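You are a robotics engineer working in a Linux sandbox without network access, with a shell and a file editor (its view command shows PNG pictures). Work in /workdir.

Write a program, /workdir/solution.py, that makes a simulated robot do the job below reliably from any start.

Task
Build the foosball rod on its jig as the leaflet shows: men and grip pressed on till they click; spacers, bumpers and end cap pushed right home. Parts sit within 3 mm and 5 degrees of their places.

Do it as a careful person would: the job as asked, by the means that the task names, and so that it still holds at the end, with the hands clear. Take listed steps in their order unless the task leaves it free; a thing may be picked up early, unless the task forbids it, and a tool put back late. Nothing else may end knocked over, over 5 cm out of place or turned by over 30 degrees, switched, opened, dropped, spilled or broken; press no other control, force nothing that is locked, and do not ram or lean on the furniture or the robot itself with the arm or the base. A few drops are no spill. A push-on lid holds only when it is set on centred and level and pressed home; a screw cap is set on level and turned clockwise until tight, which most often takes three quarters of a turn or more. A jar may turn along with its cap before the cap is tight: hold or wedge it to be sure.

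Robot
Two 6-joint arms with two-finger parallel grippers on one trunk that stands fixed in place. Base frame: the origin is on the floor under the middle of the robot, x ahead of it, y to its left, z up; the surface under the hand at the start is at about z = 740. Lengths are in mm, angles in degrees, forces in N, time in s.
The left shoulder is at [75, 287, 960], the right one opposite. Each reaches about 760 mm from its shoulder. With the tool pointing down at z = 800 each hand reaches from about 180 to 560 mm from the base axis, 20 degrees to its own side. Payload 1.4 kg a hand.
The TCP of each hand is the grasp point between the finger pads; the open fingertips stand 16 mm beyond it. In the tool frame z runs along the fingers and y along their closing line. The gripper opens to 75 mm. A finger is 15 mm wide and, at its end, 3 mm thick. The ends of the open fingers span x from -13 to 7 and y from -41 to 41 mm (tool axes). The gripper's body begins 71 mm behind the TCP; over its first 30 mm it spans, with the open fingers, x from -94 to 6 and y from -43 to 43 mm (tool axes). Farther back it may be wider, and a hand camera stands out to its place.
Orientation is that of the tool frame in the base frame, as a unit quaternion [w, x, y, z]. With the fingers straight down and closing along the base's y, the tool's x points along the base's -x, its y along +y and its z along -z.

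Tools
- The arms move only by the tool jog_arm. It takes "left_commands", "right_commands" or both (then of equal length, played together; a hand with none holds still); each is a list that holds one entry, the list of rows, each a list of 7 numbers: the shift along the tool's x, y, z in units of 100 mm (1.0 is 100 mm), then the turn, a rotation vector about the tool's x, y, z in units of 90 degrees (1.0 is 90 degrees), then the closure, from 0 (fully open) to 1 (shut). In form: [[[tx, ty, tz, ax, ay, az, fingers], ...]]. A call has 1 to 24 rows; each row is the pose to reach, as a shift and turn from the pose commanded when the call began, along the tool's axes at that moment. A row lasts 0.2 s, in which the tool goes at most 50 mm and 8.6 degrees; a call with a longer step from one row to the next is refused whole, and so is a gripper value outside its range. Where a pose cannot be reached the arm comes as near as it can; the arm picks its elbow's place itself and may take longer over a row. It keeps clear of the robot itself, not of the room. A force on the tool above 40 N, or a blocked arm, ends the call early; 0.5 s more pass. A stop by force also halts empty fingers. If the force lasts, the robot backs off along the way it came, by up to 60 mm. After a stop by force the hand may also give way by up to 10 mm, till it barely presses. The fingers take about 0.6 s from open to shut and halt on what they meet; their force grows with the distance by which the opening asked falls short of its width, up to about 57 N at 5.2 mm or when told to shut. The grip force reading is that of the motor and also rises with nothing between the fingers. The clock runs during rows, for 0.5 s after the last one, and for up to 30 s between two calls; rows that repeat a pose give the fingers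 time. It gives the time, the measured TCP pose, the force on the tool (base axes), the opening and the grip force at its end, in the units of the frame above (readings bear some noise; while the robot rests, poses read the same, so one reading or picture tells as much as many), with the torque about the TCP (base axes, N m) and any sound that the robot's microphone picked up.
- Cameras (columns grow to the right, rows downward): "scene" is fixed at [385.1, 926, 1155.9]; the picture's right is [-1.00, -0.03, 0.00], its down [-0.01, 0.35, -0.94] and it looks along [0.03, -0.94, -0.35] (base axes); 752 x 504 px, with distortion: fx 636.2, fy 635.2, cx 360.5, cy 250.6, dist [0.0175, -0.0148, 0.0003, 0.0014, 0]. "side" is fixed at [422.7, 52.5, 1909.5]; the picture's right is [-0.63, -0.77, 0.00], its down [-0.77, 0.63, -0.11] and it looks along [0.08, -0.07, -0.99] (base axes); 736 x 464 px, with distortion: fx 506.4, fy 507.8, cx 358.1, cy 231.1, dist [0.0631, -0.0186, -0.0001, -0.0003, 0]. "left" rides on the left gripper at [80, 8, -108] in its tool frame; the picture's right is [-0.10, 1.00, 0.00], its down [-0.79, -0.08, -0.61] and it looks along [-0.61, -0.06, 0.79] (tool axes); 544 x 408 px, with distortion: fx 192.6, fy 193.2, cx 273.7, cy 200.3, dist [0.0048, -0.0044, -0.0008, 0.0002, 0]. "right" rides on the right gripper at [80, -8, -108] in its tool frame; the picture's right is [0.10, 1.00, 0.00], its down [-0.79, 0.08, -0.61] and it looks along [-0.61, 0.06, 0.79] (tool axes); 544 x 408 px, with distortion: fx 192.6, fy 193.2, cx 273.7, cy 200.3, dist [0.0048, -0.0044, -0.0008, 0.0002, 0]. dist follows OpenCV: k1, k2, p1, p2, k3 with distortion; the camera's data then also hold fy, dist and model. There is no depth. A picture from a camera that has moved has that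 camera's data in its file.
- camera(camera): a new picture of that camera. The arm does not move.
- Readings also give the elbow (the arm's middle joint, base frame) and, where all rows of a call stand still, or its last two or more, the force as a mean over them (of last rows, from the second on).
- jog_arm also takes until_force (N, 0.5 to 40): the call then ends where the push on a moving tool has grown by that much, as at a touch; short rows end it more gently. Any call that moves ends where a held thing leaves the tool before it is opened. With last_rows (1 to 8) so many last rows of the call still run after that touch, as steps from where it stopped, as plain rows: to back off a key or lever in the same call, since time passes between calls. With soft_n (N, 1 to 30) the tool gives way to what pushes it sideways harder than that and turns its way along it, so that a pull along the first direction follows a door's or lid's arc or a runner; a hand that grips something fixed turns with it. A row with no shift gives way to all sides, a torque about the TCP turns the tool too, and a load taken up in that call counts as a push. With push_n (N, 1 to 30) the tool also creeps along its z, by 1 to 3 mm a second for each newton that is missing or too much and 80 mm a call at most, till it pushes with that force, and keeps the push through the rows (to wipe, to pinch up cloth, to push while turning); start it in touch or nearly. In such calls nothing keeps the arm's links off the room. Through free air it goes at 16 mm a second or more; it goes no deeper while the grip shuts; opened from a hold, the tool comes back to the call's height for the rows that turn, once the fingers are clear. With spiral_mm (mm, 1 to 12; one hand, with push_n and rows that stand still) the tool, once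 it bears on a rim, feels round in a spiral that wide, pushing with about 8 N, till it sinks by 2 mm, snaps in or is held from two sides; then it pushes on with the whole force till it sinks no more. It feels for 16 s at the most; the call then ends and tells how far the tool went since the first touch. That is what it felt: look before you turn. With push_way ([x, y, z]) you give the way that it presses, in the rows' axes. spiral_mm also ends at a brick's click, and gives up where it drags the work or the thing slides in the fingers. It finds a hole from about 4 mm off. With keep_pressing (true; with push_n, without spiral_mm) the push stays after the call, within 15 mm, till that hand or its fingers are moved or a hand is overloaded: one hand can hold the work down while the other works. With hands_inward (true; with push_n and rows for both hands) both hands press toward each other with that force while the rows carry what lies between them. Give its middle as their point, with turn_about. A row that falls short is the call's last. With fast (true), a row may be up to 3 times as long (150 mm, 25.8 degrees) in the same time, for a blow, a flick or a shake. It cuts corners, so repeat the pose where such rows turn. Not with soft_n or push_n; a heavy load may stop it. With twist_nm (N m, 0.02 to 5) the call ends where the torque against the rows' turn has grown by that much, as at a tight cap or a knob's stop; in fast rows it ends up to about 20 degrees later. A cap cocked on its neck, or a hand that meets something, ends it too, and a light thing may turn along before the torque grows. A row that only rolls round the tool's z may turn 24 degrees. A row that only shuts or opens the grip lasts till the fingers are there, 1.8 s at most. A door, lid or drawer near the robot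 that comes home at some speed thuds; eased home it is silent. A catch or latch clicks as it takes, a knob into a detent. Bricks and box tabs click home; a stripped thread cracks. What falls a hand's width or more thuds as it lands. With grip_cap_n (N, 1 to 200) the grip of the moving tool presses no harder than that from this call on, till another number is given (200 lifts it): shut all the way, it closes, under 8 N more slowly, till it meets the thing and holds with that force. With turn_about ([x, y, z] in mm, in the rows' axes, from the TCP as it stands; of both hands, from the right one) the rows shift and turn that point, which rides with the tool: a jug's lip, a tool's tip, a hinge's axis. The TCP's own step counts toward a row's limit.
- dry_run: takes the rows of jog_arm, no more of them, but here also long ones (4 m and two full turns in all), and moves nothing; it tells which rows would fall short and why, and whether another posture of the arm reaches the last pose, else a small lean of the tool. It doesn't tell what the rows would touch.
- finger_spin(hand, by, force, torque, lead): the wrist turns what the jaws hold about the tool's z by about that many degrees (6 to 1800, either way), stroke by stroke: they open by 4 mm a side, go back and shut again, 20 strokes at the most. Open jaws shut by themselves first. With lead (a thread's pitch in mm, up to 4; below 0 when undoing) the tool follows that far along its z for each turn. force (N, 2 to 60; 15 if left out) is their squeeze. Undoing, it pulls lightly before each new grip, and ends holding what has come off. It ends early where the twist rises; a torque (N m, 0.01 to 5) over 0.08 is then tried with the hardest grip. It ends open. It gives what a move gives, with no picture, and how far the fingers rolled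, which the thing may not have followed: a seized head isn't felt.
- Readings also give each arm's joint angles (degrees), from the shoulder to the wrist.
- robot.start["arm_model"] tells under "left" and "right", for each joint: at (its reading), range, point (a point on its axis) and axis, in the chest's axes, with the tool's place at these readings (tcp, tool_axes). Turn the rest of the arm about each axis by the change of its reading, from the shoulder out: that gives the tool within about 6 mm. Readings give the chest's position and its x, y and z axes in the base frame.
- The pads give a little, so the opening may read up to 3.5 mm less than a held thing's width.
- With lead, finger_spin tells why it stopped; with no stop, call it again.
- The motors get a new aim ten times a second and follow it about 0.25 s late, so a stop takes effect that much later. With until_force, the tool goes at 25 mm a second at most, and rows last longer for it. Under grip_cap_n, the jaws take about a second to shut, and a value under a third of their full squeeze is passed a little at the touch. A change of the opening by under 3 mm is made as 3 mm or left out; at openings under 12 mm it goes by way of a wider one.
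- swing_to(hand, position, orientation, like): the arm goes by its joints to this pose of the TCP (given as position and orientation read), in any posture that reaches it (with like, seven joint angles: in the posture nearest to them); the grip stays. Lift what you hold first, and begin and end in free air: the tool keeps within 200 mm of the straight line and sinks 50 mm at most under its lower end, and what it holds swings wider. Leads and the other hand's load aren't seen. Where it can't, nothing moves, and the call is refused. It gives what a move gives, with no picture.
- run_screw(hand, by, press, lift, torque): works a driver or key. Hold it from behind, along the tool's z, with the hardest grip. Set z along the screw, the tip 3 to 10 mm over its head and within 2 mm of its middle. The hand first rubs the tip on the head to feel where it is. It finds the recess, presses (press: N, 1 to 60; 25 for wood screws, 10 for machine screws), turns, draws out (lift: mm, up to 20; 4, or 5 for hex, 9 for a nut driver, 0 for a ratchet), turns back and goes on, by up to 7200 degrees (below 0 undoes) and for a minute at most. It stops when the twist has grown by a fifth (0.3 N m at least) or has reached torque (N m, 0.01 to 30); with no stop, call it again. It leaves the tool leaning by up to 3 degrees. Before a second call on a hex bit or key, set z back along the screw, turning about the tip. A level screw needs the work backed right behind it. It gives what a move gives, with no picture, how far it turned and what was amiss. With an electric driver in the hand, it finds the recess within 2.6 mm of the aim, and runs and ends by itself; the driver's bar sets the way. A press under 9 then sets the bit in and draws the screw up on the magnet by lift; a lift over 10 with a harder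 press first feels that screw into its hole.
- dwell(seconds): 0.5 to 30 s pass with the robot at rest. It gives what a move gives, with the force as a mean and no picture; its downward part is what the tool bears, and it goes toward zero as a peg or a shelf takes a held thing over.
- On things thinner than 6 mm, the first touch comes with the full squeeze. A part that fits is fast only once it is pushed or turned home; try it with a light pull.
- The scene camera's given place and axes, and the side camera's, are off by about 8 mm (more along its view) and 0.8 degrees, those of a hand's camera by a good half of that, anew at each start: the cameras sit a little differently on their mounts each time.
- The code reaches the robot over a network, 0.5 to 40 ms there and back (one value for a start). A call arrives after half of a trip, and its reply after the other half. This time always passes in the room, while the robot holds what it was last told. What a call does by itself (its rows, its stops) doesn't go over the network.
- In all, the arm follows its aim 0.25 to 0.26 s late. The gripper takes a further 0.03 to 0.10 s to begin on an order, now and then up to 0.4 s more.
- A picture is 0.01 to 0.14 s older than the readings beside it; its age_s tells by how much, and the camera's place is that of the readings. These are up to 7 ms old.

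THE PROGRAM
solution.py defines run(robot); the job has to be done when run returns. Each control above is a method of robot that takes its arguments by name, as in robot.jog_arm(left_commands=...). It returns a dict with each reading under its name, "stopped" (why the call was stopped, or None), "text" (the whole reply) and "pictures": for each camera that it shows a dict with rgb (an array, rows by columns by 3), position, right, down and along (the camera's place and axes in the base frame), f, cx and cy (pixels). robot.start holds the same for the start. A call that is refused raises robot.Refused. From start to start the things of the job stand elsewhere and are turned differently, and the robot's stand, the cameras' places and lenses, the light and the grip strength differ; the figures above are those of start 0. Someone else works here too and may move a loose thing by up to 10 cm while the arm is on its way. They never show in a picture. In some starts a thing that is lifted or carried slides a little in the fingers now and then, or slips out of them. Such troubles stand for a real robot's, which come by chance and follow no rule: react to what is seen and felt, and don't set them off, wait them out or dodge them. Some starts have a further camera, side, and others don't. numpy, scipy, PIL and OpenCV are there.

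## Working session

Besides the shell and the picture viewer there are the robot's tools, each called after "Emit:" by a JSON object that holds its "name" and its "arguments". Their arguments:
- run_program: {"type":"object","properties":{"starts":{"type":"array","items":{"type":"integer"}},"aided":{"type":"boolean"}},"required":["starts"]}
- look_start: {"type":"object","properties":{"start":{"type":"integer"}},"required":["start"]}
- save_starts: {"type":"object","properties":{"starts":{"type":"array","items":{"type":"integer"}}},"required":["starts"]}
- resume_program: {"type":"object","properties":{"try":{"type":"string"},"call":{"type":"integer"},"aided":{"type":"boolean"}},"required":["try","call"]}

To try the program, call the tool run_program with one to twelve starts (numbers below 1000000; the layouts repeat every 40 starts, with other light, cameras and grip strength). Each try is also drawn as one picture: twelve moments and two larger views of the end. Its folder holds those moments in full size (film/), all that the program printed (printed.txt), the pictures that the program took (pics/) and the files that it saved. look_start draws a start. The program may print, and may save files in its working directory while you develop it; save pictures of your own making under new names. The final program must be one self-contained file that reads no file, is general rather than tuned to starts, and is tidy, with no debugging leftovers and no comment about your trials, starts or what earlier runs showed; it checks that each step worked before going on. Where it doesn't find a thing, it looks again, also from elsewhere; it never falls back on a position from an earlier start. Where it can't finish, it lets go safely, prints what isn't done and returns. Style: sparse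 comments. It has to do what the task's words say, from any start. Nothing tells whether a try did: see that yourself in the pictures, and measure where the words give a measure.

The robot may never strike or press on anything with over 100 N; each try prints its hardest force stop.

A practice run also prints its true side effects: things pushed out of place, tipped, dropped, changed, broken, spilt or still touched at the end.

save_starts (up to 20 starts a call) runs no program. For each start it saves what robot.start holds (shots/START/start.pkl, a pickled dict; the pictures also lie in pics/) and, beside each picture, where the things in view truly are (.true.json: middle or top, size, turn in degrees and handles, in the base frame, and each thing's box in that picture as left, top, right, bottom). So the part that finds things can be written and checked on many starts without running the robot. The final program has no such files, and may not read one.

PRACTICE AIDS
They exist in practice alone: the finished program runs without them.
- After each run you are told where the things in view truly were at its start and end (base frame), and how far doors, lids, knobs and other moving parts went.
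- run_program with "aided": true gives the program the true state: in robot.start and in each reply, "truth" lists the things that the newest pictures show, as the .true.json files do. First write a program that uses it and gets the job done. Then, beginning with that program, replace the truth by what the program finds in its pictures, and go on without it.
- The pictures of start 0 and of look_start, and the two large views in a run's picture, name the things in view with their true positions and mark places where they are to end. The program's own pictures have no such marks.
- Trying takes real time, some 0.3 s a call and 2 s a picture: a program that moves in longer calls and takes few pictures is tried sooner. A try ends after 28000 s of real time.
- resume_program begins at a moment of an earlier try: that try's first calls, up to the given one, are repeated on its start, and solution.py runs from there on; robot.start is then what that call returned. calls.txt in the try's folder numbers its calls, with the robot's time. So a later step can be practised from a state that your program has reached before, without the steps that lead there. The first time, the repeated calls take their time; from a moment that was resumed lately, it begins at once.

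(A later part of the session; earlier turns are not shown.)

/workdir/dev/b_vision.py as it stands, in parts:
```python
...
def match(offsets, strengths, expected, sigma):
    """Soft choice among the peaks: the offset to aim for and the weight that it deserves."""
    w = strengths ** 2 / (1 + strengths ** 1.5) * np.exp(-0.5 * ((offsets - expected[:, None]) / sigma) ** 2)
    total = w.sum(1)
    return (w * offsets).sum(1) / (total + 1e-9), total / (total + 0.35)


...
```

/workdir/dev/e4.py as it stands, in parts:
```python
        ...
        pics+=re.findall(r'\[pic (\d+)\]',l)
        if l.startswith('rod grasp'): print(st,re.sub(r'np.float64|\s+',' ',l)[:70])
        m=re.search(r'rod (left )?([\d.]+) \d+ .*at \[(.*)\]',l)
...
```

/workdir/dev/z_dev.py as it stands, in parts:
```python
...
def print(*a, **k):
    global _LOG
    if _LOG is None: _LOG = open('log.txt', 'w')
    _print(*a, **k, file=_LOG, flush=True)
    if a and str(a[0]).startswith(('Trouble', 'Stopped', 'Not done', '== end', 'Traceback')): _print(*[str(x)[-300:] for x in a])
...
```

Emit:
{"name": "run_program", "arguments": {"starts": [1,6,7,16,18,30,31,32,33,34,35,37]}}

```text
start 1: the program ran to its end; ended at 934 s after 647 calls; force stops 0; side effects: none; picture: runs/026_start1/film.png
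truly, at the start (base frame, mm): plain man shell middle [349.0, 354.0, 747.0], turned 157.0 degrees; plain man shell middle [429.0, 357.0, 747.0], turned -172.0 degrees; plain man shell middle [531.0, 542.0, 747.0], turned 100.0 degrees; plain man shell middle [374.0, 227.0, 747.0], turned 100.0 degrees; plain man shell middle [399.0, 135.0, 747.0], turned -85.0 degrees; spare foosball rod middle [629.0, 120.0, 770.0], turned 0.0 degrees; spacer ring middle [360.0, 485.0, 769.0], turned 180.0 degrees; rod bumper middle [360.0, 540.0, 769.0], turned -28.0 degrees; rod end cap middle [424.0, 515.0, 768.0], turned 90.0 degrees; spacer ring middle [360.0, -245.0, 769.0], turned 0.0 degrees; rod bumper middle [360.0, -300.0, 769.0], turned 24.0 degrees; striped man shell middle [376.0, -23.0, 747.0], turned -87.0 degrees; striped man shell middle [382.0, -169.0, 747.0], turned -83.0 degrees; striped man shell middle [367.0, 51.0, 747.0], turned -86.0 degrees; striped man shell middle [381.0, -92.0, 747.0], turned -79.0 degrees; striped man shell middle [522.0, -279.0, 747.0], turned 132.0 degrees
truly, at the end (base frame, mm): plain man shell middle [527.0, 240.0, 781.0], turned -90.0 degrees; plain man shell middle [527.0, 360.0, 781.0], turned -90.0 degrees; plain man shell middle [527.0, 0.0, 781.0], turned -90.0 degrees; plain man shell middle [528.0, -120.0, 781.0], turned -90.0 degrees; plain man shell middle [527.0, 120.0, 781.0], turned -90.0 degrees; spare foosball rod middle [545.0, 121.0, 788.0], turned -180.0 degrees; spacer ring middle [544.0, 382.0, 787.0], turned -180.0 degrees; rod bumper middle [544.0, 397.0, 787.0], turned -180.0 degrees; rod end cap middle [544.0, 580.0, 787.0], turned 180.0 degrees; spacer ring middle [545.0, -140.0, 787.0], turned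 0.0 degrees; rod bumper middle [545.0, -156.0, 787.0], turned 0.0 degrees; striped man shell middle [527.0, 121.0, 795.0], turned -90.0 degrees; striped man shell middle [528.0, -120.0, 795.0], turned -90.0 degrees; striped man shell middle [527.0, 240.0, 795.0], turned -90.0 degrees; striped man shell middle [527.0, 0.0, 795.0], turned -90.0 degrees; striped man shell middle [527.0, 360.0, 795.0], turned -89.0 degrees
== end 647 t=934.1 cpu=59

start 6: the program ran to its end; ended at 975 s after 687 calls; force stops 0; side effects: none; picture: runs/026_start6/film.png
truly, at the start (base frame, mm): plain man shell middle [623.0, 479.0, 747.0], turned -144.0 degrees; plain man shell middle [642.0, 303.0, 747.0], turned 81.0 degrees; plain man shell middle [498.0, 232.0, 747.0], turned -105.0 degrees; plain man shell middle [481.0, 103.0, 747.0], turned -58.0 degrees; plain man shell middle [481.0, 18.0, 747.0], turned -84.0 degrees; spare foosball rod middle [729.0, -30.0, 770.0], turned 0.0 degrees; spacer ring middle [464.0, 353.0, 758.0], turned 176.0 degrees; rod bumper middle [509.0, 394.0, 758.0], turned 0.0 degrees; rod end cap middle [524.0, 365.0, 768.0], turned 90.0 degrees; spacer ring middle [460.0, -390.0, 769.0], turned 1.0 degrees; rod bumper middle [458.0, -458.0, 771.0], turned -51.0 degrees; striped man shell middle [478.0, -50.0, 747.0], turned -95.0 degrees; striped man shell middle [479.0, -140.0, 747.0], turned 85.0 degrees; striped man shell middle [601.0, -427.0, 747.0], turned 148.0 degrees; striped man shell middle [487.0, -251.0, 747.0], turned -105.0 degrees; striped man shell middle [425.0, -424.0, 747.0], turned 8.0 degrees
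truly, at the end (base frame, mm): plain man shell middle [627.0, -30.0, 781.0], turned -90.0 degrees; plain man shell middle [627.0, 90.0, 781.0], turned -90.0 degrees; plain man shell middle [628.0, 210.0, 781.0], turned -90.0 degrees; plain man shell middle [627.0, -150.0, 781.0], turned -90.0 degrees; plain man shell middle [627.0, -270.0, 781.0], turned -90.0 degrees; spare foosball rod middle [645.0, -29.0, 788.0], turned 180.0 degrees; spacer ring middle [646.0, 232.0, 787.0], turned 0.0 degrees; rod bumper middle [646.0, 247.0, 787.0], turned 0.0 degrees; rod end cap middle [646.0, 430.0, 787.0], turned 180.0 degrees; spacer ring middle [644.0, -290.0, 787.0], turned 0.0 degrees; rod bumper middle [644.0, -306.0, 787.0], turned 1.0 degrees; striped man shell middle [627.0, -150.0, 795.0], turned -90.0 degrees; striped man shell middle [627.0, 90.0, 795.0], turned -90.0 degrees; striped man shell middle [628.0, 210.0, 795.0], turned -90.0 degrees; striped man shell middle [627.0, -270.0, 795.0], turned -90.0 degrees; striped man shell middle [627.0, -30.0, 795.0], turned -90.0 degrees
Trouble with the striped shells: the striped shell wasn't between the jaws.
Trouble with the striped shells: the striped shell slipped out of the hand.
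== end 687 t=975.3 cpu=63

start 7: the program ran to its end; ended at 976 s after 741 calls; force stops 0; side effects: none; picture: runs/026_start7/film.png
truly, at the start (base frame, mm): plain man shell middle [633.0, 304.0, 747.0], turned 106.0 degrees; plain man shell middle [608.0, 461.0, 747.0], turned 153.0 degrees; plain man shell middle [494.0, 201.0, 747.0], turned 27.0 degrees; plain man shell middle [480.0, 103.0, 747.0], turned -92.0 degrees; plain man shell middle [487.0, 43.0, 747.0], turned -77.0 degrees; spare foosball rod middle [729.0, -30.0, 770.0], turned 0.0 degrees; spacer ring middle [460.0, 335.0, 769.0], turned 180.0 degrees; rod bumper middle [460.0, 390.0, 769.0], turned -28.0 degrees; rod end cap middle [524.0, 367.0, 768.0], turned -180.0 degrees; spacer ring middle [477.0, -413.0, 758.0], turned -7.0 degrees; rod bumper middle [460.0, -450.0, 769.0], turned 24.0 degrees; striped man shell middle [468.0, -75.0, 747.0], turned -78.0 degrees; striped man shell middle [485.0, -142.0, 747.0], turned -89.0 degrees; striped man shell middle [470.0, -193.0, 747.0], turned -88.0 degrees; striped man shell middle [495.0, -273.0, 747.0], turned -81.0 degrees; striped man shell middle [664.0, -446.0, 747.0], turned 176.0 degrees
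truly, at the end (base frame, mm): plain man shell middle [627.0, -150.0, 781.0], turned -90.0 degrees; plain man shell middle [627.0, -30.0, 781.0], turned -90.0 degrees; plain man shell middle [627.0, 90.0, 781.0], turned -90.0 degrees; plain man shell middle [627.0, 210.0, 781.0], turned -90.0 degrees; plain man shell middle [627.0, -270.0, 781.0], turned -90.0 degrees; spare foosball rod middle [645.0, -29.0, 788.0], turned -180.0 degrees; spacer ring middle [645.0, 232.0, 787.0], turned -180.0 degrees; rod bumper middle [644.0, 247.0, 787.0], turned -180.0 degrees; rod end cap middle [644.0, 430.0, 787.0], turned -180.0 degrees; spacer ring middle [645.0, -290.0, 787.0], turned 0.0 degrees; rod bumper middle [645.0, -306.0, 787.0], turned 0.0 degrees; striped man shell middle [627.0, 210.0, 795.0], turned -90.0 degrees; striped man shell middle [627.0, 90.0, 795.0], turned -89.0 degrees; striped man shell middle [627.0, -270.0, 795.0], turned -89.0 degrees; striped man shell middle [627.0, -30.0, 795.0], turned -90.0 degrees; striped man shell middle [627.0, -150.0, 795.0], turned -89.0 degrees
== end 741 t=976.1 cpu=59

start 16: the program ran to its end; ended at 975 s after 687 calls; force stops 0; side effects: none; picture: runs/026_start16/film.png
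truly, at the start (base frame, mm): plain man shell middle [542.0, 368.0, 747.0], turned -63.0 degrees; plain man shell middle [412.0, 305.0, 747.0], turned 138.0 degrees; plain man shell middle [425.0, 195.0, 747.0], turned -91.0 degrees; plain man shell middle [442.0, 124.0, 747.0], turned -100.0 degrees; plain man shell middle [452.0, 61.0, 747.0], turned -92.0 degrees; spare foosball rod middle [679.0, 20.0, 770.0], turned 0.0 degrees; spacer ring middle [414.0, 401.0, 758.0], turned -174.0 degrees; rod bumper middle [450.0, 443.0, 758.0], turned -18.0 degrees; rod end cap middle [474.0, 415.0, 768.0], turned 178.0 degrees; spacer ring middle [428.0, -362.0, 758.0], turned 0.0 degrees; rod bumper middle [410.0, -400.0, 769.0], turned 24.0 degrees; striped man shell middle [429.0, -16.0, 747.0], turned -84.0 degrees; striped man shell middle [439.0, -91.0, 747.0], turned -94.0 degrees; striped man shell middle [428.0, -142.0, 747.0], turned -89.0 degrees; striped man shell middle [439.0, -210.0, 747.0], turned -94.0 degrees; striped man shell middle [363.0, -315.0, 747.0], turned -176.0 degrees
truly, at the end (base frame, mm): plain man shell middle [577.0, 140.0, 781.0], turned -90.0 degrees; plain man shell middle [577.0, -100.0, 781.0], turned -90.0 degrees; plain man shell middle [578.0, 260.0, 781.0], turned -90.0 degrees; plain man shell middle [577.0, 20.0, 781.0], turned -90.0 degrees; plain man shell middle [577.0, -220.0, 781.0], turned -90.0 degrees; spare foosball rod middle [595.0, 21.0, 788.0], turned 180.0 degrees; spacer ring middle [596.0, 282.0, 787.0], turned 0.0 degrees; rod bumper middle [596.0, 298.0, 787.0], turned 0.0 degrees; rod end cap middle [596.0, 479.0, 787.0], turned 180.0 degrees; spacer ring middle [594.0, -240.0, 787.0], turned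 0.0 degrees; rod bumper middle [594.0, -256.0, 787.0], turned 0.0 degrees; striped man shell middle [578.0, 260.0, 795.0], turned -90.0 degrees; striped man shell middle [577.0, 140.0, 795.0], turned -90.0 degrees; striped man shell middle [577.0, 20.0, 795.0], turned -90.0 degrees; striped man shell middle [577.0, -100.0, 795.0], turned -89.0 degrees; striped man shell middle [577.0, -220.0, 795.0], turned -89.0 degrees
Trouble with the plain shells: the plain shell slipped out of the hand.
Trouble with the plain shells: the plain shell isn't where it was expected.
Trouble with the striped shells: the striped shell slipped out of the hand.
== end 687 t=975.5 cpu=73

start 18: the program ran to its end; ended at 783 s after 531 calls; force stops 0; side effects: none; picture: runs/026_start18/film.png
truly, at the start (base frame, mm): plain man shell middle [691.0, 239.0, 748.0], turned 21.0 degrees; plain man shell middle [535.0, 441.0, 747.0], turned 50.0 degrees; plain man shell middle [475.0, 182.0, 747.0], turned -137.0 degrees; plain man shell middle [494.0, 9.0, 747.0], turned -91.0 degrees; plain man shell middle [755.0, -58.0, 747.0], turned 180.0 degrees; spare foosball rod middle [729.0, -80.0, 770.0], turned 0.0 degrees; spacer ring middle [460.0, 285.0, 769.0], turned 180.0 degrees; rod bumper middle [500.0, 319.0, 758.0], turned -1.0 degrees; rod end cap middle [524.0, 315.0, 768.0], turned -41.0 degrees; spacer ring middle [460.0, -445.0, 769.0], turned 0.0 degrees; rod bumper middle [463.0, -468.0, 761.0], turned -91.0 degrees; striped man shell middle [484.0, -96.0, 747.0], turned 103.0 degrees; striped man shell middle [497.0, -171.0, 747.0], turned -79.0 degrees; striped man shell middle [462.0, -257.0, 747.0], turned -114.0 degrees; striped man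 shell middle [612.0, -468.0, 747.0], turned -31.0 degrees; striped man shell middle [444.0, -386.0, 747.0], turned 156.0 degrees
truly, at the end (base frame, mm): plain man shell middle [627.0, -80.0, 781.0], turned -91.0 degrees; plain man shell middle [627.0, -201.0, 781.0], turned -90.0 degrees; plain man shell middle [628.0, 160.0, 781.0], turned -90.0 degrees; plain man shell middle [627.0, -320.0, 781.0], turned -90.0 degrees; plain man shell middle [755.0, -58.0, 747.0], turned 180.0 degrees; spare foosball rod middle [731.0, -80.0, 770.0], turned 180.0 degrees; spacer ring middle [460.0, 285.0, 769.0], turned 180.0 degrees; rod bumper middle [500.0, 319.0, 758.0], turned -1.0 degrees; rod end cap middle [524.0, 315.0, 768.0], turned -41.0 degrees; spacer ring middle [460.0, -445.0, 769.0], turned 0.0 degrees; rod bumper middle [463.0, -468.0, 761.0], turned -91.0 degrees; striped man shell middle [484.0, -96.0, 747.0], turned 103.0 degrees; striped man shell middle [497.0, -171.0, 747.0], turned -79.0 degrees; striped man shell middle [462.0, -257.0, 747.0], turned -114.0 degrees; striped man shell middle [612.0, -468.0, 747.0], turned -31.0 degrees; striped man shell middle [444.0, -386.0, 747.0], turned 156.0 degrees
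Trouble with the plain shells: a plain shell isn't down in its nest.
Trouble with the plain shells: a plain shell isn't down in its nest.
Trouble with the plain shells: the plain shell doesn't go home.
Trouble with the plain shells: the plain shell lies where it can't be taken.
Trouble with the plain shells: the plain shell lies where it can't be taken.
Trouble with the plain shells: the plain shell lies where it can't be taken.
Trouble with the plain shells: the plain shell lies where it can't be taken.
Trouble with the plain shells: the plain shell lies where it can't be taken.
Trouble with the plain shells: the plain shell lies where it can't be taken.
Trouble with the plain shells: the plain shell lies where it can't be taken.
Not done: the plain shells, the rod, the striped shells, the left spacer, the right spacer, the left bumper, the right bumper, the left end cap, the right grip, the last check
== end 531 t=782.9 cpu=114

start 30: the program ran to its end; ended at 598 s after 438 calls; force stops 0; side effects: rod spacer a is still touched; picture: runs/026_start30/film.png
truly, at the start (base frame, mm): plain man shell middle [486.0, 479.0, 747.0], turned 2.0 degrees; plain man shell middle [427.0, 555.0, 747.0], turned -10.0 degrees; plain man shell middle [360.0, 262.0, 747.0], turned -21.0 degrees; plain man shell middle [393.0, 157.0, 747.0], turned -83.0 degrees; plain man shell middle [386.0, 93.0, 747.0], turned -97.0 degrees; spare foosball rod middle [629.0, 70.0, 770.0], turned 0.0 degrees; spacer ring middle [361.0, 433.0, 769.0], turned -41.0 degrees; rod bumper middle [376.0, 461.0, 758.0], turned -8.0 degrees; rod end cap middle [424.0, 465.0, 768.0], turned 90.0 degrees; spacer ring middle [376.0, -312.0, 758.0], turned 16.0 degrees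; rod bumper middle [360.0, -350.0, 769.0], turned 24.0 degrees; striped man shell middle [374.0, 33.0, 747.0], turned -96.0 degrees; striped man shell middle [357.0, -50.0, 747.0], turned 77.0 degrees; striped man shell middle [573.0, -296.0, 747.0], turned -13.0 degrees; striped man shell middle [385.0, -160.0, 747.0], turned -93.0 degrees; striped man shell middle [384.0, -225.0, 747.0], turned -90.0 degrees
truly, at the end (base frame, mm): plain man shell middle [528.0, -50.0, 781.0], turned -90.0 degrees; plain man shell middle [528.0, 70.0, 781.0], turned -90.0 degrees; plain man shell middle [528.0, 190.0, 781.0], turned -90.0 degrees; plain man shell middle [528.0, 310.0, 781.0], turned -90.0 degrees; plain man shell middle [527.0, -170.0, 781.0], turned -90.0 degrees; spare foosball rod middle [545.0, 69.0, 788.0], turned 0.0 degrees; spacer ring middle [266.0, 381.0, 965.0], turned -156.0 degrees; rod bumper middle [376.0, 461.0, 758.0], turned -8.0 degrees; rod end cap middle [424.0, 465.0, 768.0], turned 90.0 degrees; spacer ring middle [376.0, -312.0, 758.0], turned 16.0 degrees; rod bumper middle [360.0, -350.0, 769.0], turned 24.0 degrees; striped man shell middle [528.0, 309.0, 795.0], turned -90.0 degrees; striped man shell middle [528.0, 69.0, 795.0], turned -90.0 degrees; striped man shell middle [528.0, 190.0, 795.0], turned -90.0 degrees; striped man shell middle [528.0, -51.0, 795.0], turned -90.0 degrees; striped man shell middle [527.0, -171.0, 795.0], turned -90.0 degrees
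Trouble with the left spacer: the hand doesn't get where it should.
Trouble with the left spacer: there is no place to put the spacer.
Trouble with the left spacer: there is no place to put the spacer.
Trouble with the left spacer: there is no place to put the spacer.
Trouble with the left spacer: there is no place to put the spacer.
Trouble with the left spacer: there is no place to put the spacer.
Trouble with the left spacer: there is no place to put the spacer.
Stopped: there is no place to put the spacer.
Not done: the left spacer, the right spacer, the left bumper, the right bumper, the left end cap, the right grip, the last check
== end 438 t=597.5 cpu=44

start 31: the program ran to its end; ended at 1047 s after 750 calls; force stops 0; side effects: none; picture: runs/026_start31/film.png
truly, at the start (base frame, mm): plain man shell middle [358.0, 446.0, 747.0], turned -160.0 degrees; plain man shell middle [536.0, 262.0, 747.0], turned 101.0 degrees; plain man shell middle [389.0, 186.0, 747.0], turned -134.0 degrees; plain man shell middle [393.0, 25.0, 747.0], turned -106.0 degrees; plain man shell middle [379.0, -53.0, 747.0], turned -89.0 degrees; spare foosball rod middle [629.0, -80.0, 770.0], turned 0.0 degrees; spacer ring middle [360.0, 285.0, 769.0], turned 180.0 degrees; rod bumper middle [360.0, 321.0, 769.0], turned -88.0 degrees; rod end cap middle [424.0, 315.0, 768.0], turned 90.0 degrees; spacer ring middle [360.0, -445.0, 769.0], turned 0.0 degrees; rod bumper middle [362.0, -469.0, 760.0], turned -98.0 degrees; striped man shell middle [395.0, -118.0, 747.0], turned -88.0 degrees; striped man shell middle [372.0, -193.0, 747.0], turned 95.0 degrees; striped man shell middle [374.0, -247.0, 747.0], turned -91.0 degrees; striped man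 shell middle [398.0, -339.0, 747.0], turned 47.0 degrees; striped man shell middle [530.0, -445.0, 747.0], turned -118.0 degrees
truly, at the end (base frame, mm): plain man shell middle [527.0, 160.0, 781.0], turned -90.0 degrees; plain man shell middle [527.0, -80.0, 781.0], turned -90.0 degrees; plain man shell middle [527.0, 40.0, 781.0], turned -90.0 degrees; plain man shell middle [528.0, -200.0, 781.0], turned -90.0 degrees; plain man shell middle [528.0, -320.0, 781.0], turned -90.0 degrees; spare foosball rod middle [545.0, -79.0, 788.0], turned -180.0 degrees; spacer ring middle [545.0, 182.0, 787.0], turned -180.0 degrees; rod bumper middle [544.0, 197.0, 787.0], turned -180.0 degrees; rod end cap middle [544.0, 379.0, 787.0], turned 179.0 degrees; spacer ring middle [546.0, -340.0, 787.0], turned 0.0 degrees; rod bumper middle [546.0, -355.0, 787.0], turned 0.0 degrees; striped man shell middle [528.0, -320.0, 795.0], turned -90.0 degrees; striped man shell middle [527.0, 160.0, 795.0], turned -90.0 degrees; striped man shell middle [528.0, -200.0, 795.0], turned -90.0 degrees; striped man shell middle [527.0, 40.0, 795.0], turned -90.0 degrees; striped man shell middle [527.0, -80.0, 795.0], turned -90.0 degrees
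== end 750 t=1046.8 cpu=61

start 32: the program ran to its end; ended at 973 s after 686 calls; force stops 0; side effects: none; picture: runs/026_start32/film.png
truly, at the start (base frame, mm): plain man shell middle [503.0, 195.0, 747.0], turned 149.0 degrees; plain man shell middle [679.0, 383.0, 747.0], turned 9.0 degrees; plain man shell middle [417.0, 172.0, 747.0], turned 178.0 degrees; plain man shell middle [476.0, 44.0, 747.0], turned -106.0 degrees; plain man shell middle [474.0, -44.0, 747.0], turned -97.0 degrees; spare foosball rod middle [729.0, -80.0, 770.0], turned 0.0 degrees; spacer ring middle [460.0, 285.0, 769.0], turned 180.0 degrees; rod bumper middle [460.0, 340.0, 769.0], turned -28.0 degrees; rod end cap middle [524.0, 315.0, 768.0], turned 90.0 degrees; spacer ring middle [462.0, -461.0, 758.0], turned 0.0 degrees; rod bumper middle [460.0, -500.0, 769.0], turned 24.0 degrees; striped man shell middle [483.0, -130.0, 747.0], turned -91.0 degrees; striped man shell middle [498.0, -183.0, 747.0], turned -88.0 degrees; striped man shell middle [618.0, -434.0, 747.0], turned -113.0 degrees; striped man shell middle [480.0, -259.0, 747.0], turned -107.0 degrees; striped man shell middle [615.0, -562.0, 747.0], turned 13.0 degrees
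truly, at the end (base frame, mm): plain man shell middle [627.0, -200.0, 781.0], turned -90.0 degrees; plain man shell middle [627.0, -80.0, 781.0], turned -90.0 degrees; plain man shell middle [627.0, 160.0, 781.0], turned -90.0 degrees; plain man shell middle [627.0, 40.0, 781.0], turned -90.0 degrees; plain man shell middle [628.0, -320.0, 781.0], turned -90.0 degrees; spare foosball rod middle [645.0, -79.0, 788.0], turned 0.0 degrees; spacer ring middle [645.0, 183.0, 787.0], turned 180.0 degrees; rod bumper middle [645.0, 198.0, 787.0], turned -180.0 degrees; rod end cap middle [644.0, 379.0, 787.0], turned -180.0 degrees; spacer ring middle [645.0, -340.0, 787.0], turned 0.0 degrees; rod bumper middle [645.0, -355.0, 787.0], turned 1.0 degrees; striped man shell middle [627.0, 40.0, 795.0], turned -89.0 degrees; striped man shell middle [627.0, -200.0, 795.0], turned -90.0 degrees; striped man shell middle [627.0, -80.0, 795.0], turned -90.0 degrees; striped man shell middle [628.0, -320.0, 795.0], turned -90.0 degrees; striped man shell middle [627.0, 160.0, 795.0], turned -90.0 degrees
Trouble with the plain shells: the plain shell isn't where it was expected.
== end 686 t=972.6 cpu=59

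start 33: the program ran to its end; ended at 432 s after 319 calls; force stops 0; side effects: none; picture: runs/026_start33/film.png
truly, at the start (base frame, mm): plain man shell middle [518.0, 247.0, 747.0], turned -103.0 degrees; plain man shell middle [543.0, 102.0, 747.0], turned -67.0 degrees; plain man shell middle [679.0, 363.0, 747.0], turned 56.0 degrees; plain man shell middle [523.0, 15.0, 747.0], turned -86.0 degrees; plain man shell middle [551.0, -54.0, 747.0], turned -92.0 degrees; spare foosball rod middle [779.0, -80.0, 770.0], turned 0.0 degrees; spacer ring middle [510.0, 285.0, 769.0], turned 180.0 degrees; rod bumper middle [541.0, 322.0, 758.0], turned -3.0 degrees; rod end cap middle [574.0, 315.0, 768.0], turned 90.0 degrees; spacer ring middle [510.0, -450.0, 769.0], turned 7.0 degrees; rod bumper middle [510.0, -500.0, 769.0], turned 24.0 degrees; striped man shell middle [530.0, -175.0, 747.0], turned -83.0 degrees; striped man shell middle [545.0, -327.0, 747.0], turned -88.0 degrees; striped man shell middle [520.0, -262.0, 747.0], turned 95.0 degrees; striped man shell middle [702.0, -483.0, 747.0], turned -10.0 degrees; striped man shell middle [583.0, -382.0, 747.0], turned -89.0 degrees
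truly, at the end (base frame, mm): plain man shell middle [678.0, 39.0, 781.0], turned -90.0 degrees; plain man shell middle [677.0, 160.0, 781.0], turned -90.0 degrees; plain man shell middle [678.0, -80.0, 781.0], turned -90.0 degrees; plain man shell middle [677.0, -200.0, 781.0], turned -90.0 degrees; plain man shell middle [677.0, -320.0, 781.0], turned -90.0 degrees; spare foosball rod middle [779.0, -80.0, 770.0], turned 0.0 degrees; spacer ring middle [510.0, 285.0, 769.0], turned 180.0 degrees; rod bumper middle [541.0, 322.0, 758.0], turned -3.0 degrees; rod end cap middle [574.0, 315.0, 768.0], turned 90.0 degrees; spacer ring middle [510.0, -450.0, 769.0], turned 7.0 degrees; rod bumper middle [510.0, -500.0, 769.0], turned 24.0 degrees; striped man shell middle [530.0, -175.0, 747.0], turned -83.0 degrees; striped man shell middle [545.0, -327.0, 747.0], turned -88.0 degrees; striped man shell middle [520.0, -262.0, 747.0], turned 95.0 degrees; striped man shell middle [702.0, -483.0, 747.0], turned -10.0 degrees; striped man shell middle [583.0, -382.0, 747.0], turned -89.0 degrees
Trouble with the rod: the striped shell lies where it can't be taken.
Trouble with the rod: the striped shell lies where it can't be taken.
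Trouble with the rod: the striped shell lies where it can't be taken.
Trouble with the rod: the striped shell lies where it can't be taken.
Trouble with the rod: the striped shell lies where it can't be taken.
Trouble with the rod: the striped shell lies where it can't be taken.
Trouble with the rod: the striped shell lies where it can't be taken.
Not done: the rod, the striped shells, the left spacer, the right spacer, the left bumper, the right bumper, the left end cap, the right grip, the last check
== end 319 t=432.2 cpu=41

start 34: the program ran to its end; ended at 904 s after 642 calls; force stops 0; side effects: none; picture: runs/026_start34/film.png
truly, at the start (base frame, mm): plain man shell middle [389.0, 234.0, 747.0], turned -167.0 degrees; plain man shell middle [544.0, 332.0, 747.0], turned -165.0 degrees; plain man shell middle [380.0, 134.0, 747.0], turned -97.0 degrees; plain man shell middle [380.0, 72.0, 747.0], turned -88.0 degrees; plain man shell middle [377.0, 19.0, 747.0], turned -95.0 degrees; spare foosball rod middle [629.0, -30.0, 770.0], turned 0.0 degrees; spacer ring middle [360.0, 335.0, 769.0], turned 180.0 degrees; rod bumper middle [360.0, 400.0, 769.0], turned 121.0 degrees; rod end cap middle [424.0, 365.0, 768.0], turned 90.0 degrees; spacer ring middle [360.0, -395.0, 769.0], turned 0.0 degrees; rod bumper middle [394.0, -432.0, 758.0], turned -166.0 degrees; striped man shell middle [385.0, -53.0, 747.0], turned -89.0 degrees; striped man shell middle [382.0, -107.0, 747.0], turned 88.0 degrees; striped man shell middle [576.0, -399.0, 747.0], turned 1.0 degrees; striped man shell middle [381.0, -266.0, 747.0], turned -86.0 degrees; striped man shell middle [372.0, -325.0, 747.0], turned -98.0 degrees
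truly, at the end (base frame, mm): plain man shell middle [527.0, 210.0, 781.0], turned -90.0 degrees; plain man shell middle [527.0, -30.0, 781.0], turned -90.0 degrees; plain man shell middle [527.0, 90.0, 781.0], turned -90.0 degrees; plain man shell middle [527.0, -150.0, 781.0], turned -90.0 degrees; plain man shell middle [528.0, -270.0, 781.0], turned -90.0 degrees; spare foosball rod middle [545.0, -29.0, 788.0], turned -180.0 degrees; spacer ring middle [544.0, 232.0, 787.0], turned 0.0 degrees; rod bumper middle [544.0, 247.0, 787.0], turned 0.0 degrees; rod end cap middle [544.0, 429.0, 787.0], turned 178.0 degrees; spacer ring middle [545.0, -290.0, 787.0], turned 180.0 degrees; rod bumper middle [545.0, -305.0, 787.0], turned -180.0 degrees; striped man shell middle [527.0, 210.0, 795.0], turned -90.0 degrees; striped man shell middle [527.0, 90.0, 795.0], turned -90.0 degrees; striped man shell middle [527.0, -30.0, 795.0], turned -90.0 degrees; striped man shell middle [527.0, -150.0, 795.0], turned -90.0 degrees; striped man shell middle [528.0, -270.0, 795.0], turned -89.0 degrees
== end 642 t=903.8 cpu=53

start 35: the program ran to its end; ended at 914 s after 646 calls; force stops 0; side effects: none; picture: runs/026_start35/film.png
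truly, at the start (base frame, mm): plain man shell middle [595.0, 407.0, 747.0], turned -8.0 degrees; plain man shell middle [551.0, 535.0, 747.0], turned -50.0 degrees; plain man shell middle [422.0, 260.0, 747.0], turned 173.0 degrees; plain man shell middle [440.0, 149.0, 747.0], turned -100.0 degrees; plain man shell middle [448.0, 67.0, 747.0], turned -90.0 degrees; spare foosball rod middle [679.0, 20.0, 770.0], turned 0.0 degrees; spacer ring middle [410.0, 380.0, 769.0], turned -180.0 degrees; rod bumper middle [439.0, 417.0, 758.0], turned -15.0 degrees; rod end cap middle [474.0, 415.0, 768.0], turned 90.0 degrees; spacer ring middle [418.0, -363.0, 758.0], turned 3.0 degrees; rod bumper middle [412.0, -404.0, 770.0], turned 25.0 degrees; striped man shell middle [440.0, -12.0, 747.0], turned -85.0 degrees; striped man shell middle [436.0, -77.0, 747.0], turned -96.0 degrees; striped man shell middle [423.0, -140.0, 747.0], turned -79.0 degrees; striped man shell middle [481.0, -513.0, 747.0], turned -1.0 degrees; striped man shell middle [430.0, -220.0, 747.0], turned -88.0 degrees
truly, at the end (base frame, mm): plain man shell middle [577.0, 140.0, 781.0], turned -90.0 degrees; plain man shell middle [577.0, 20.0, 781.0], turned -90.0 degrees; plain man shell middle [577.0, 260.0, 781.0], turned -90.0 degrees; plain man shell middle [578.0, -100.0, 781.0], turned -90.0 degrees; plain man shell middle [578.0, -220.0, 781.0], turned -90.0 degrees; spare foosball rod middle [595.0, 21.0, 788.0], turned -180.0 degrees; spacer ring middle [594.0, 282.0, 787.0], turned -180.0 degrees; rod bumper middle [594.0, 297.0, 787.0], turned 0.0 degrees; rod end cap middle [594.0, 479.0, 787.0], turned 180.0 degrees; spacer ring middle [596.0, -240.0, 787.0], turned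 -180.0 degrees; rod bumper middle [596.0, -255.0, 787.0], turned 0.0 degrees; striped man shell middle [577.0, 260.0, 795.0], turned -90.0 degrees; striped man shell middle [577.0, 140.0, 795.0], turned -90.0 degrees; striped man shell middle [578.0, -100.0, 795.0], turned -91.0 degrees; striped man shell middle [577.0, 21.0, 795.0], turned -91.0 degrees; striped man shell middle [578.0, -220.0, 795.0], turned -89.0 degrees
== end 646 t=913.8 cpu=58

start 37: the program ran to its end; ended at 1685 s after 1177 calls; force stops 0; side effects: none; picture: runs/026_start37/film.png
truly, at the start (base frame, mm): plain man shell middle [416.0, 536.0, 747.0], turned -5.0 degrees; plain man shell middle [582.0, 405.0, 747.0], turned -61.0 degrees; plain man shell middle [447.0, 247.0, 747.0], turned 151.0 degrees; plain man shell middle [442.0, 136.0, 747.0], turned -87.0 degrees; plain man shell middle [406.0, 60.0, 747.0], turned 80.0 degrees; spare foosball rod middle [679.0, 20.0, 770.0], turned 0.0 degrees; spacer ring middle [410.0, 385.0, 769.0], turned 180.0 degrees; rod bumper middle [471.0, 446.0, 758.0], turned 0.0 degrees; rod end cap middle [474.0, 415.0, 768.0], turned 90.0 degrees; spacer ring middle [418.0, -368.0, 758.0], turned -9.0 degrees; rod bumper middle [410.0, -400.0, 769.0], turned 24.0 degrees; striped man shell middle [437.0, -18.0, 747.0], turned -91.0 degrees; striped man shell middle [430.0, -76.0, 747.0], turned -97.0 degrees; striped man shell middle [438.0, -138.0, 747.0], turned -86.0 degrees; striped man shell middle [441.0, -213.0, 747.0], turned -89.0 degrees; striped man shell middle [583.0, -337.0, 747.0], turned 62.0 degrees
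truly, at the end (base frame, mm): plain man shell middle [577.0, 140.0, 781.0], turned -90.0 degrees; plain man shell middle [577.0, 20.0, 781.0], turned -90.0 degrees; plain man shell middle [577.0, 260.0, 781.0], turned -90.0 degrees; plain man shell middle [577.0, -220.0, 781.0], turned -90.0 degrees; plain man shell middle [577.0, -100.0, 781.0], turned -90.0 degrees; spare foosball rod middle [595.0, 21.0, 788.0], turned 180.0 degrees; spacer ring middle [595.0, 282.0, 787.0], turned 180.0 degrees; rod bumper middle [594.0, 297.0, 787.0], turned 0.0 degrees; rod end cap middle [595.0, 479.0, 787.0], turned 180.0 degrees; spacer ring middle [595.0, -240.0, 787.0], turned 180.0 degrees; rod bumper middle [594.0, -255.0, 787.0], turned 0.0 degrees; striped man shell middle [577.0, 140.0, 795.0], turned -90.0 degrees; striped man shell middle [577.0, 20.0, 795.0], turned -90.0 degrees; striped man shell middle [577.0, -100.0, 795.0], turned -90.0 degrees; striped man shell middle [577.0, -220.0, 795.0], turned -90.0 degrees; striped man shell middle [577.0, 260.0, 795.0], turned -90.0 degrees
Trouble with the plain shells: a plain shell isn't down in its nest.
Trouble with the right bumper: the bumper wasn't between the jaws.
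Trouble with the right grip: the grip doesn't go on the rod.
Trouble with the right grip: the grip doesn't go on the rod.
Trouble with the right grip: the hand was stopped on its way.
Trouble with the right grip: the grip lies where it can't be taken.
Trouble with the right grip: the grip lies where it can't be taken.
Trouble with the right grip: the grip lies where it can't be taken.
Trouble with the right grip: the grip lies where it can't be taken.
Not done: the right grip, the last check
== end 1177 t=1685.1 cpu=92
```

View /workdir/runs/026_start1/film.png

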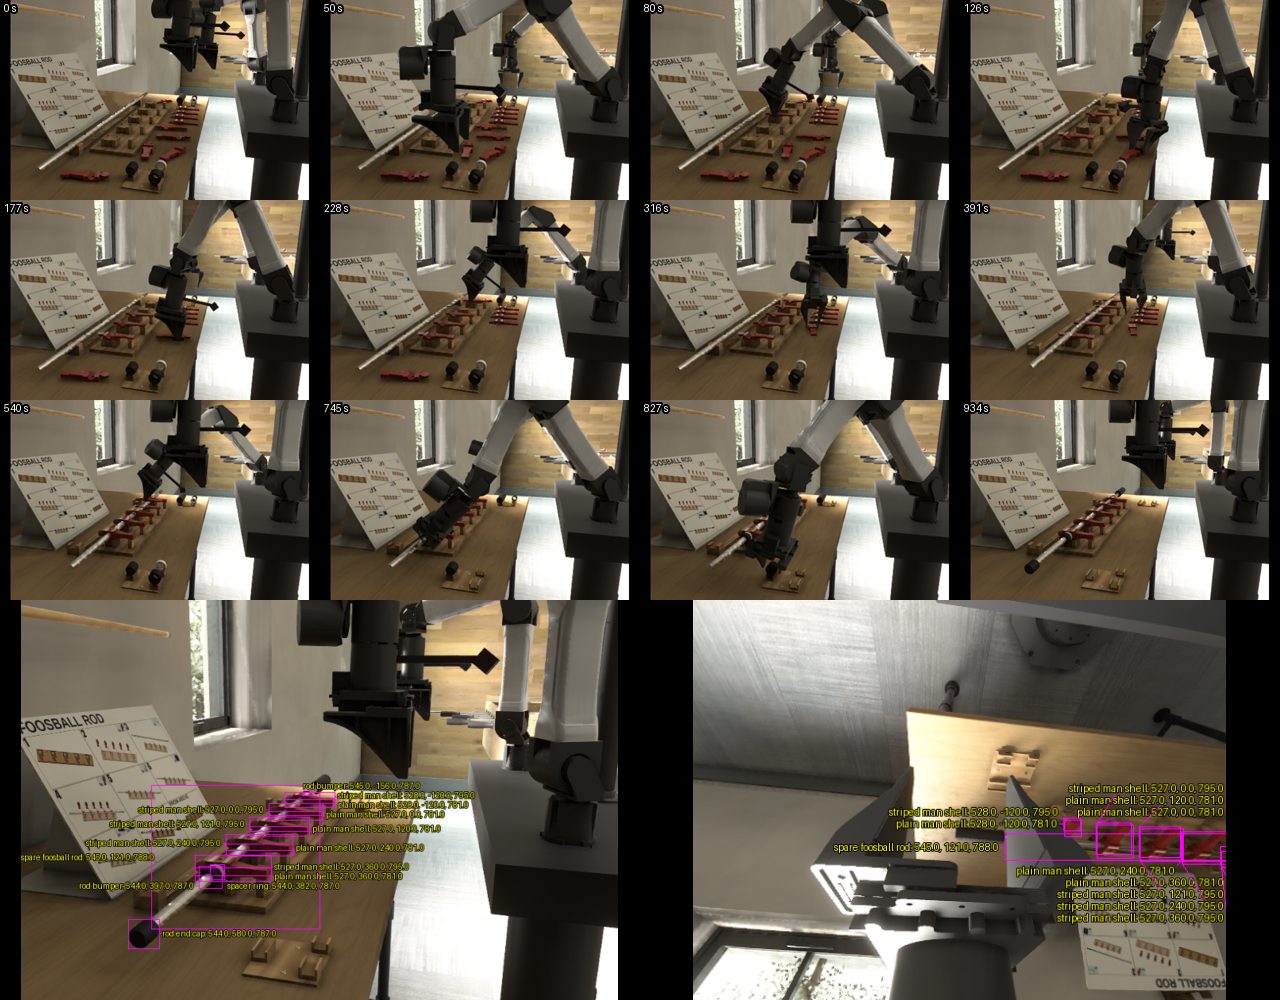

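```bash
cd /workdir; cp -r src src_bak_026; grep -h "drawn\|  rod \|rod grasp" runs/026_start{1,6,7,16,30}/log.txt | sed -e 's/\[pic [0-9]*\]//g; s/array(//g; s/np.float64//g; s/  */ /g' | cut -c1-150
```

```text
rod grasp left [(180.0), (20.0), (0.0), (1.0), (1.1230797263980168)]
rod grasp right [(330.0), (30.0), (0.0), (1.0), (1.4109284152328119)]
 rod 0.46 432 [ 1.6 0. -0.4 0. 0. -0.1] pins 0.0 -15.0 0.65 at [ 85.6 0. -17.8 0. 0. -0.1]
 rod 0.35 413 [-1.5 -0. -0.7 0. -0. 0.1] pins 0.0 -3.0 0.66 at [ 84.1 -0. -18.5 0. -0. -0. ]
 rod 0.43 379 [ 3.6 0. -3.3 -0.5 -0. -0.2] pins 0.0 0.0 0.31 at [ 4.4 -0.7 30.8 -1.1 0.3 0.3]
 rod 0.40 363 [ 0.9 0. 0.3 -0. -0. -0. ] pins -0.5 -3.0 0.70 at [-3.6 0.7 13.1 0.4 0.3 0.3]
 rod 0.39 372 [ 0.8 0. 0.4 -0. -0. -0. ] pins -0.5 0.0 0.68 at [-0.8 -0.6 9.1 -0. 0.3 -0.1]
 drawn 3.4 [([-0.2, 5.1, 0.4]), [ 0.81, -1.3 , 0.01])), ([0. , 1.6, 0.2]), [-0.77, -2.89, 1.25]))]
 drawn -3.2 [([-0.1, -1.4, 0.6]), [-0.6 , 1.81, 0.78])), ([ 1.5, -5. , -0.3]), [-0.7 , 1.31, 0.89]))]
 rod 0.40 805 [-0. -0. -0.2 0.1 -0. 0.2] pins 0.0 -6.0 0.75 at [-0. -0. 0.3 0.1 -0. 0.2]
 rod 0.50 1452 [-0.6 0.3 -0.6 -0. 0.2 0. ] pins 13.0 -48.0 0.29 at [-0.6 0.3 -0.1 -0. 0.2 0. ]
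rod grasp left [(330.0), (50.0), (0.0), (1.0), (1.7502246346063324)]
rod grasp right [(330.0), (50.0), (0.0), (1.0), (1.765661933086958)]
 rod 0.45 337 [ 1.2 -0. 0.4 0.1 0. 0. ] pins 0.0 -18.0 0.74 at [ 85.2 -0. -17. 0.1 0. 0. ]
 rod 0.36 389 [-0.9 0. -1.1 -0. -0. 0. ] pins 0.0 -9.0 0.73 at [ 84.3 0. -18.2 0.1 0. 0.1]
 rod 0.28 364 [ 1. 0. -0.3 0.1 -0. 0.1] pins 0.5 -9.0 0.61 at [ 2. -0.7 31.6 0. 0. 0.2]
 rod 0.34 337 [ 0.1 -0. 0.1 0. -0. 0. ] pins 0.5 -6.0 0.61 at [-1.4 0.2 11.2 0.1 -0.3 0. ]
 drawn 4.2 [([-0.1, 4.6, -0.8]), [ 0.41, -2.6 , -0.03])), ([-0.9, 3.9, -1.2]), [ 0.41, -3.28, -1.83]))]
 drawn -5.4 [([ 0. , -5.1, -0.8]), [-0.01, 2.5 , 0.42])), ([-0.8, -5.8, -1. ]), [-0.31, 1.4 , -0.49]))]
 rod 0.35 795 [-0.9 -0. -0.3 -0.1 -0. -0.1] pins -1.0 -3.0 0.76 at [-0.9 -1. 0.2 -0.1 -0. -0.1]
 rod 0.45 1441 [-0.5 0.3 -0.9 -0. 0.6 -0.2] pins 10.5 -39.0 0.18 at [-0.5 0.3 -0.4 -0. 0.6 -0.2]
rod grasp left [(330.0), (55.0), (0.0), (1.0), (1.9186350731010338)]
rod grasp right [(330.0), (55.0), (0.0), (1.0), (1.892049446457432)]
 rod 0.38 333 [ 0.2 -0. -1.1 -0.1 -0. -0.2] pins 0.0 0.0 0.70 at [ 84.2 -0. -18.5 -0.1 -0. -0.2]
 rod 0.35 394 [ 0.1 0. 0. 0. -0. 0. ] pins 0.0 -6.0 0.71 at [ 84.4 -0. -18.5 -0. -0. -0.1]
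 rod 0.25 384 [-1.3 -0. 1.2 0.1 0. -0.2] pins 2.0 -9.0 0.69 at [-0.4 3.7 33.1 -0. -0.5 0.1]
 rod 0.29 390 [-0.1 -0. 0.3 0.1 0. -0.1] pins 2.0 -6.0 0.71 at [ 1.9 1.5 9.8 0.1 -0.2 0.3]
 rod 0.29 387 [-0.1 -0. 0.3 0.2 0. -0.1] pins 2.0 -6.0 0.71 at [ 0.6 0. 9.6 0.1 -0.5 0.1]
 drawn 5.1 [([ 0.5, 4.4, -1.1]), [-0.41, -2.1 , 0.11])), ([-1.8, 5.7, -1.2]), [ 0.89, -1. , -0.6 ]))]
 drawn -4.0 [([ 0.4, -4.5, -0.6]), [ 1.2 , 1.89, -1.51])), ([-1.9, -3.6, -1.4]), [ 2. , 3.09, -1.61]))]
 rod 0.32 788 [-0.1 -0. -1. 0. -0. -0.1] pins -1.0 -3.0 0.72 at [-0.1 -1. -0.5 0. -0. -0.1]
 rod 0.43 1461 [-0.8 0.1 -0.7 0. 0.2 0.1] pins 12.5 -45.0 0.14 at [-0.8 0.1 -0.2 0. 0.2 0.1]
rod grasp left [(180.0), (30.0), (0.0), (1.0), (1.3905545488695106)]
rod grasp right [(330.0), (35.0), (0.0), (1.0), (1.4317961717784504)]
 rod 0.43 397 [ 1.4 0. 0. 0.2 -0. -0. ] pins 0.0 -15.0 0.69 at [ 85.4 0. -17.4 0.2 -0. -0. ]
 rod 0.32 400 [-1.5 0. -1. 0. -0. 0. ] pins 0.0 -3.0 0.67 at [ 83.9 0. -18.3 0.2 -0. 0. ]
 rod 0.40 335 [ 1.3 -0. -0.9 0.1 0. 0.2] pins 0.5 3.0 0.72 at [ 1.4 2.4 30. -0.5 -0.6 0.4]
 rod 0.39 331 [ 0.6 -0. -0.1 -0. -0. 0. ] pins 0.0 0.0 0.69 at [-1. -1.3 10.1 -0.4 -0.2 -0.3]
 rod 0.38 330 [ 0.5 -0. -0.1 -0. -0. 0. ] pins 0.5 6.0 0.68 at [-1.2 -0.1 9.9 -0.2 -0.1 -0.4]
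 rod 0.40 328 [ 0.6 -0. -0.2 -0. -0. 0. ] pins 0.0 0.0 0.72 at [-0.5 -0.2 9.9 -0.1 -0.3 -0.2]
 drawn 4.8 [([ 0.6, 5.8, -0.3]), [ 3. , -2.8, -1.3])), ([-0.5, 3.9, -0.3]), [ 1.3 , -2.41, -1.39]))]
 drawn -4.5 [([-0.7, -3.6, -0.2]), [-0.31, 2.49, -1.11])), ([-0.1, -5.3, -0.9]), [-0.22, 3.19, -1.12]))]
 rod 0.40 799 [-1. -0. -0. -0.1 -0. -0.2] pins -0.5 -3.0 0.77 at [-1. -0.5 0.5 -0.1 -0. -0.2]
 rod 0.47 1456 [-0.4 0.3 -0.7 0. 0.3 -0.1] pins 14.0 0.0 0.21 at [-0.4 0.3 -0.2 0. 0.3 -0.1]
rod grasp left [(180.0), (20.0), (0.0), (1.0), (0.8274673153512679)]
rod grasp right [(330.0), (25.0), (0.0), (1.0), (1.3285768656558905)]
 rod 0.47 414 [ 1.3 0. -0.3 -0. -0. -0.2] pins -0.5 -15.0 0.69 at [ 85.3 -0.5 -17.7 -0. -0. -0.2]
 rod 0.39 394 [-1.5 0. -0.5 -0. -0. 0. ] pins 0.5 0.0 0.72 at [ 83.7 0. -18.2 -0.1 -0. -0.1]
 rod 0.42 341 [ 2.1 0. -2.1 0.7 -0. 0.4] pins 1.0 0.0 0.65 at [ 4. 1.8 30.5 0.5 -0.4 0.7]
 rod 0.40 326 [ 0.3 -0. 0.2 0.1 -0. -0.1] pins 0.5 0.0 0.72 at [-0.9 -0.6 12.6 -0.6 -0.3 -0.3]
 rod 0.41 332 [ 0.3 -0. 0.1 0.1 -0. -0.1] pins 0.5 0.0 0.72 at [ 0.3 1.1 9.8 -0.1 -0.3 0. ]
 drawn 4.1 [([-0.6, 4.7, 2. ]), [ 0.5 , -2.2 , 0.52])), ([-1. , 3.6, 5.7]), [-3.67, -2.26, 3.36]))]
 drawn -3.9 [([-0.7, -3.6, 0.5]), [ 0.29, 0.98, -1.31])), ([-2.1, -4.2, 0.8]), [-2.56, 1.55, 3.71]))]
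 rod 0.46 848 [ 0.8 0. 0.3 -0.1 -0. 0. ] pins -0.5 -12.0 0.78 at [ 0.8 -0.5 0.8 -0.1 -0. 0. ]
```

```bash
cd /workdir; for d in runs/026_start*; do echo -n "$d: "; grep -h "drawn" $d/log.txt | awk '{printf "%s ", $2}'; echo; done; for k in spacer bumper cap grip; do echo "## $k"; python3 - $k <<'E'
import re,glob,sys,os
kind=sys.argv[1]
for d in sorted(glob.glob(f'/workdir/runs/026_start*')):
    cur=None; out=''
    for l in open(d+'/log.txt'):
        l=re.sub(r'\[pic \d+\]','',l).strip()
        m=re.match(r'(restage )?(plain|striped|spacer|bumper|cap|grip) at.*?(left|right) grasp (\d+)',l)
        if m:
            cur=m[2]
            if cur==kind: out+=f' {os.path.basename(d)[9:]}{m[3][0]}{"R" if m[1] else ""}:'
        elif cur==kind:
            w=l.replace('[',' ').replace(']',' ').split()
            if l.startswith('bore'): out+=f'({w[1]},{w[2]})'[0:0]+'t'
            elif l.startswith('RESULT'): out+=f'({w[1]},{w[2]})'
            elif l.startswith('gripped'): out+='G'
            elif l.startswith('STOP'): out+='S'
            elif l.startswith('Trouble'): out+='T'
    print(out,end=';')
print()
E
done
```

```text
runs/026_start1: 3.4 -3.2 
runs/026_start16: 4.8 -4.5 
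runs/026_start18: 
runs/026_start30: 4.1 -3.9 
runs/026_start31: 3.9 -4.4 
runs/026_start32: 5.3 -4.0 
runs/026_start33: 
runs/026_start34: 3.7 -3.2 
runs/026_start35: 3.8 -5.0 
runs/026_start37: 4.7 -4.2 
runs/026_start6: 4.2 -5.4 
runs/026_start7: 5.1 -4.0 
## spacer
 1l:G(0.3,-0.3) 1r:G(0.3,-0.5)G; 16l:G(0.,2.2) 16r:G(-0.,-1.5);; 30l:GttTTTTTTT; 31l:G(-1.2,0.8) 31r:Gttt(3.,0.1)G; 32l:G(1.3,1.6) 32r:G(-0.6,-0.8);; 34l:G(-2.3,2.3) 34r:G(1.6,-1.1); 35l:G(-0.5,0.1) 35r:G(1.2,-0.9); 37l:G(-0.,0.9) 37r:G(0.4,-1.1); 6l:G(0.5,0.2) 6r:G(1.2,-0.8); 7l:G(0.,1.3) 7r:Gt(1.5,-1.9);
## bumper
 1l:Gt(-0.6,-1.8) 1r:Gt(0.8,-0.4); 16l:Gt(-0.,1.) 16r:Gt(-0.1,-0.8);;; 31l:Gt(-0.9,1.7)G 31r:Gtt(2.8,-0.4)G; 32l:Gt(1.6,0.2) 32r:Gt(-1.4,-0.2);; 34l:Gt(-1.2,3.3)G 34rR:G 34r:Gt(-0.3,-0.6); 35lR:G 35l:Gt(0.2,0.4) 35r:Gt(0.1,-1.)G; 37l:Gt(-0.,-0.1) 37r:GT 37r:Gt(1.9,0.4)G; 6l:Gt(0.5,1.9) 6r:Gt(-0.1,-0.7); 7l:Gt(-0.2,0.5) 7r:Gt(-0.8,-2.);
## cap
 1l:G(-0.,-1.1)S; 16l:G(1.7,-0.1);;; 31l:Gt(-0.3,1.2); 32l:G(2.5,-0.1);; 34l:G(-0.5,1.); 35l:G(-1.1,-1.2); 37l:G(-0.,-0.9); 6l:G(0.4,-1.2)S; 7l:G(-0.5,1.)S;
## grip
 1r:Gt(2.4,0.2); 16r:Gt(-0.4,-0.7);;; 31r:Gttt(-0.,-1.5); 32r:Gt(-1.7,-2.2);; 34r:Gtt(1.6,-0.8); 35r:Gt(1.6,0.); 37r:GttttttttttttT 37r:GttttttttttttTSTTTTT; 6r:Gt(-0.6,-2.5); 7r:Gt(0.2,-1.6);
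```

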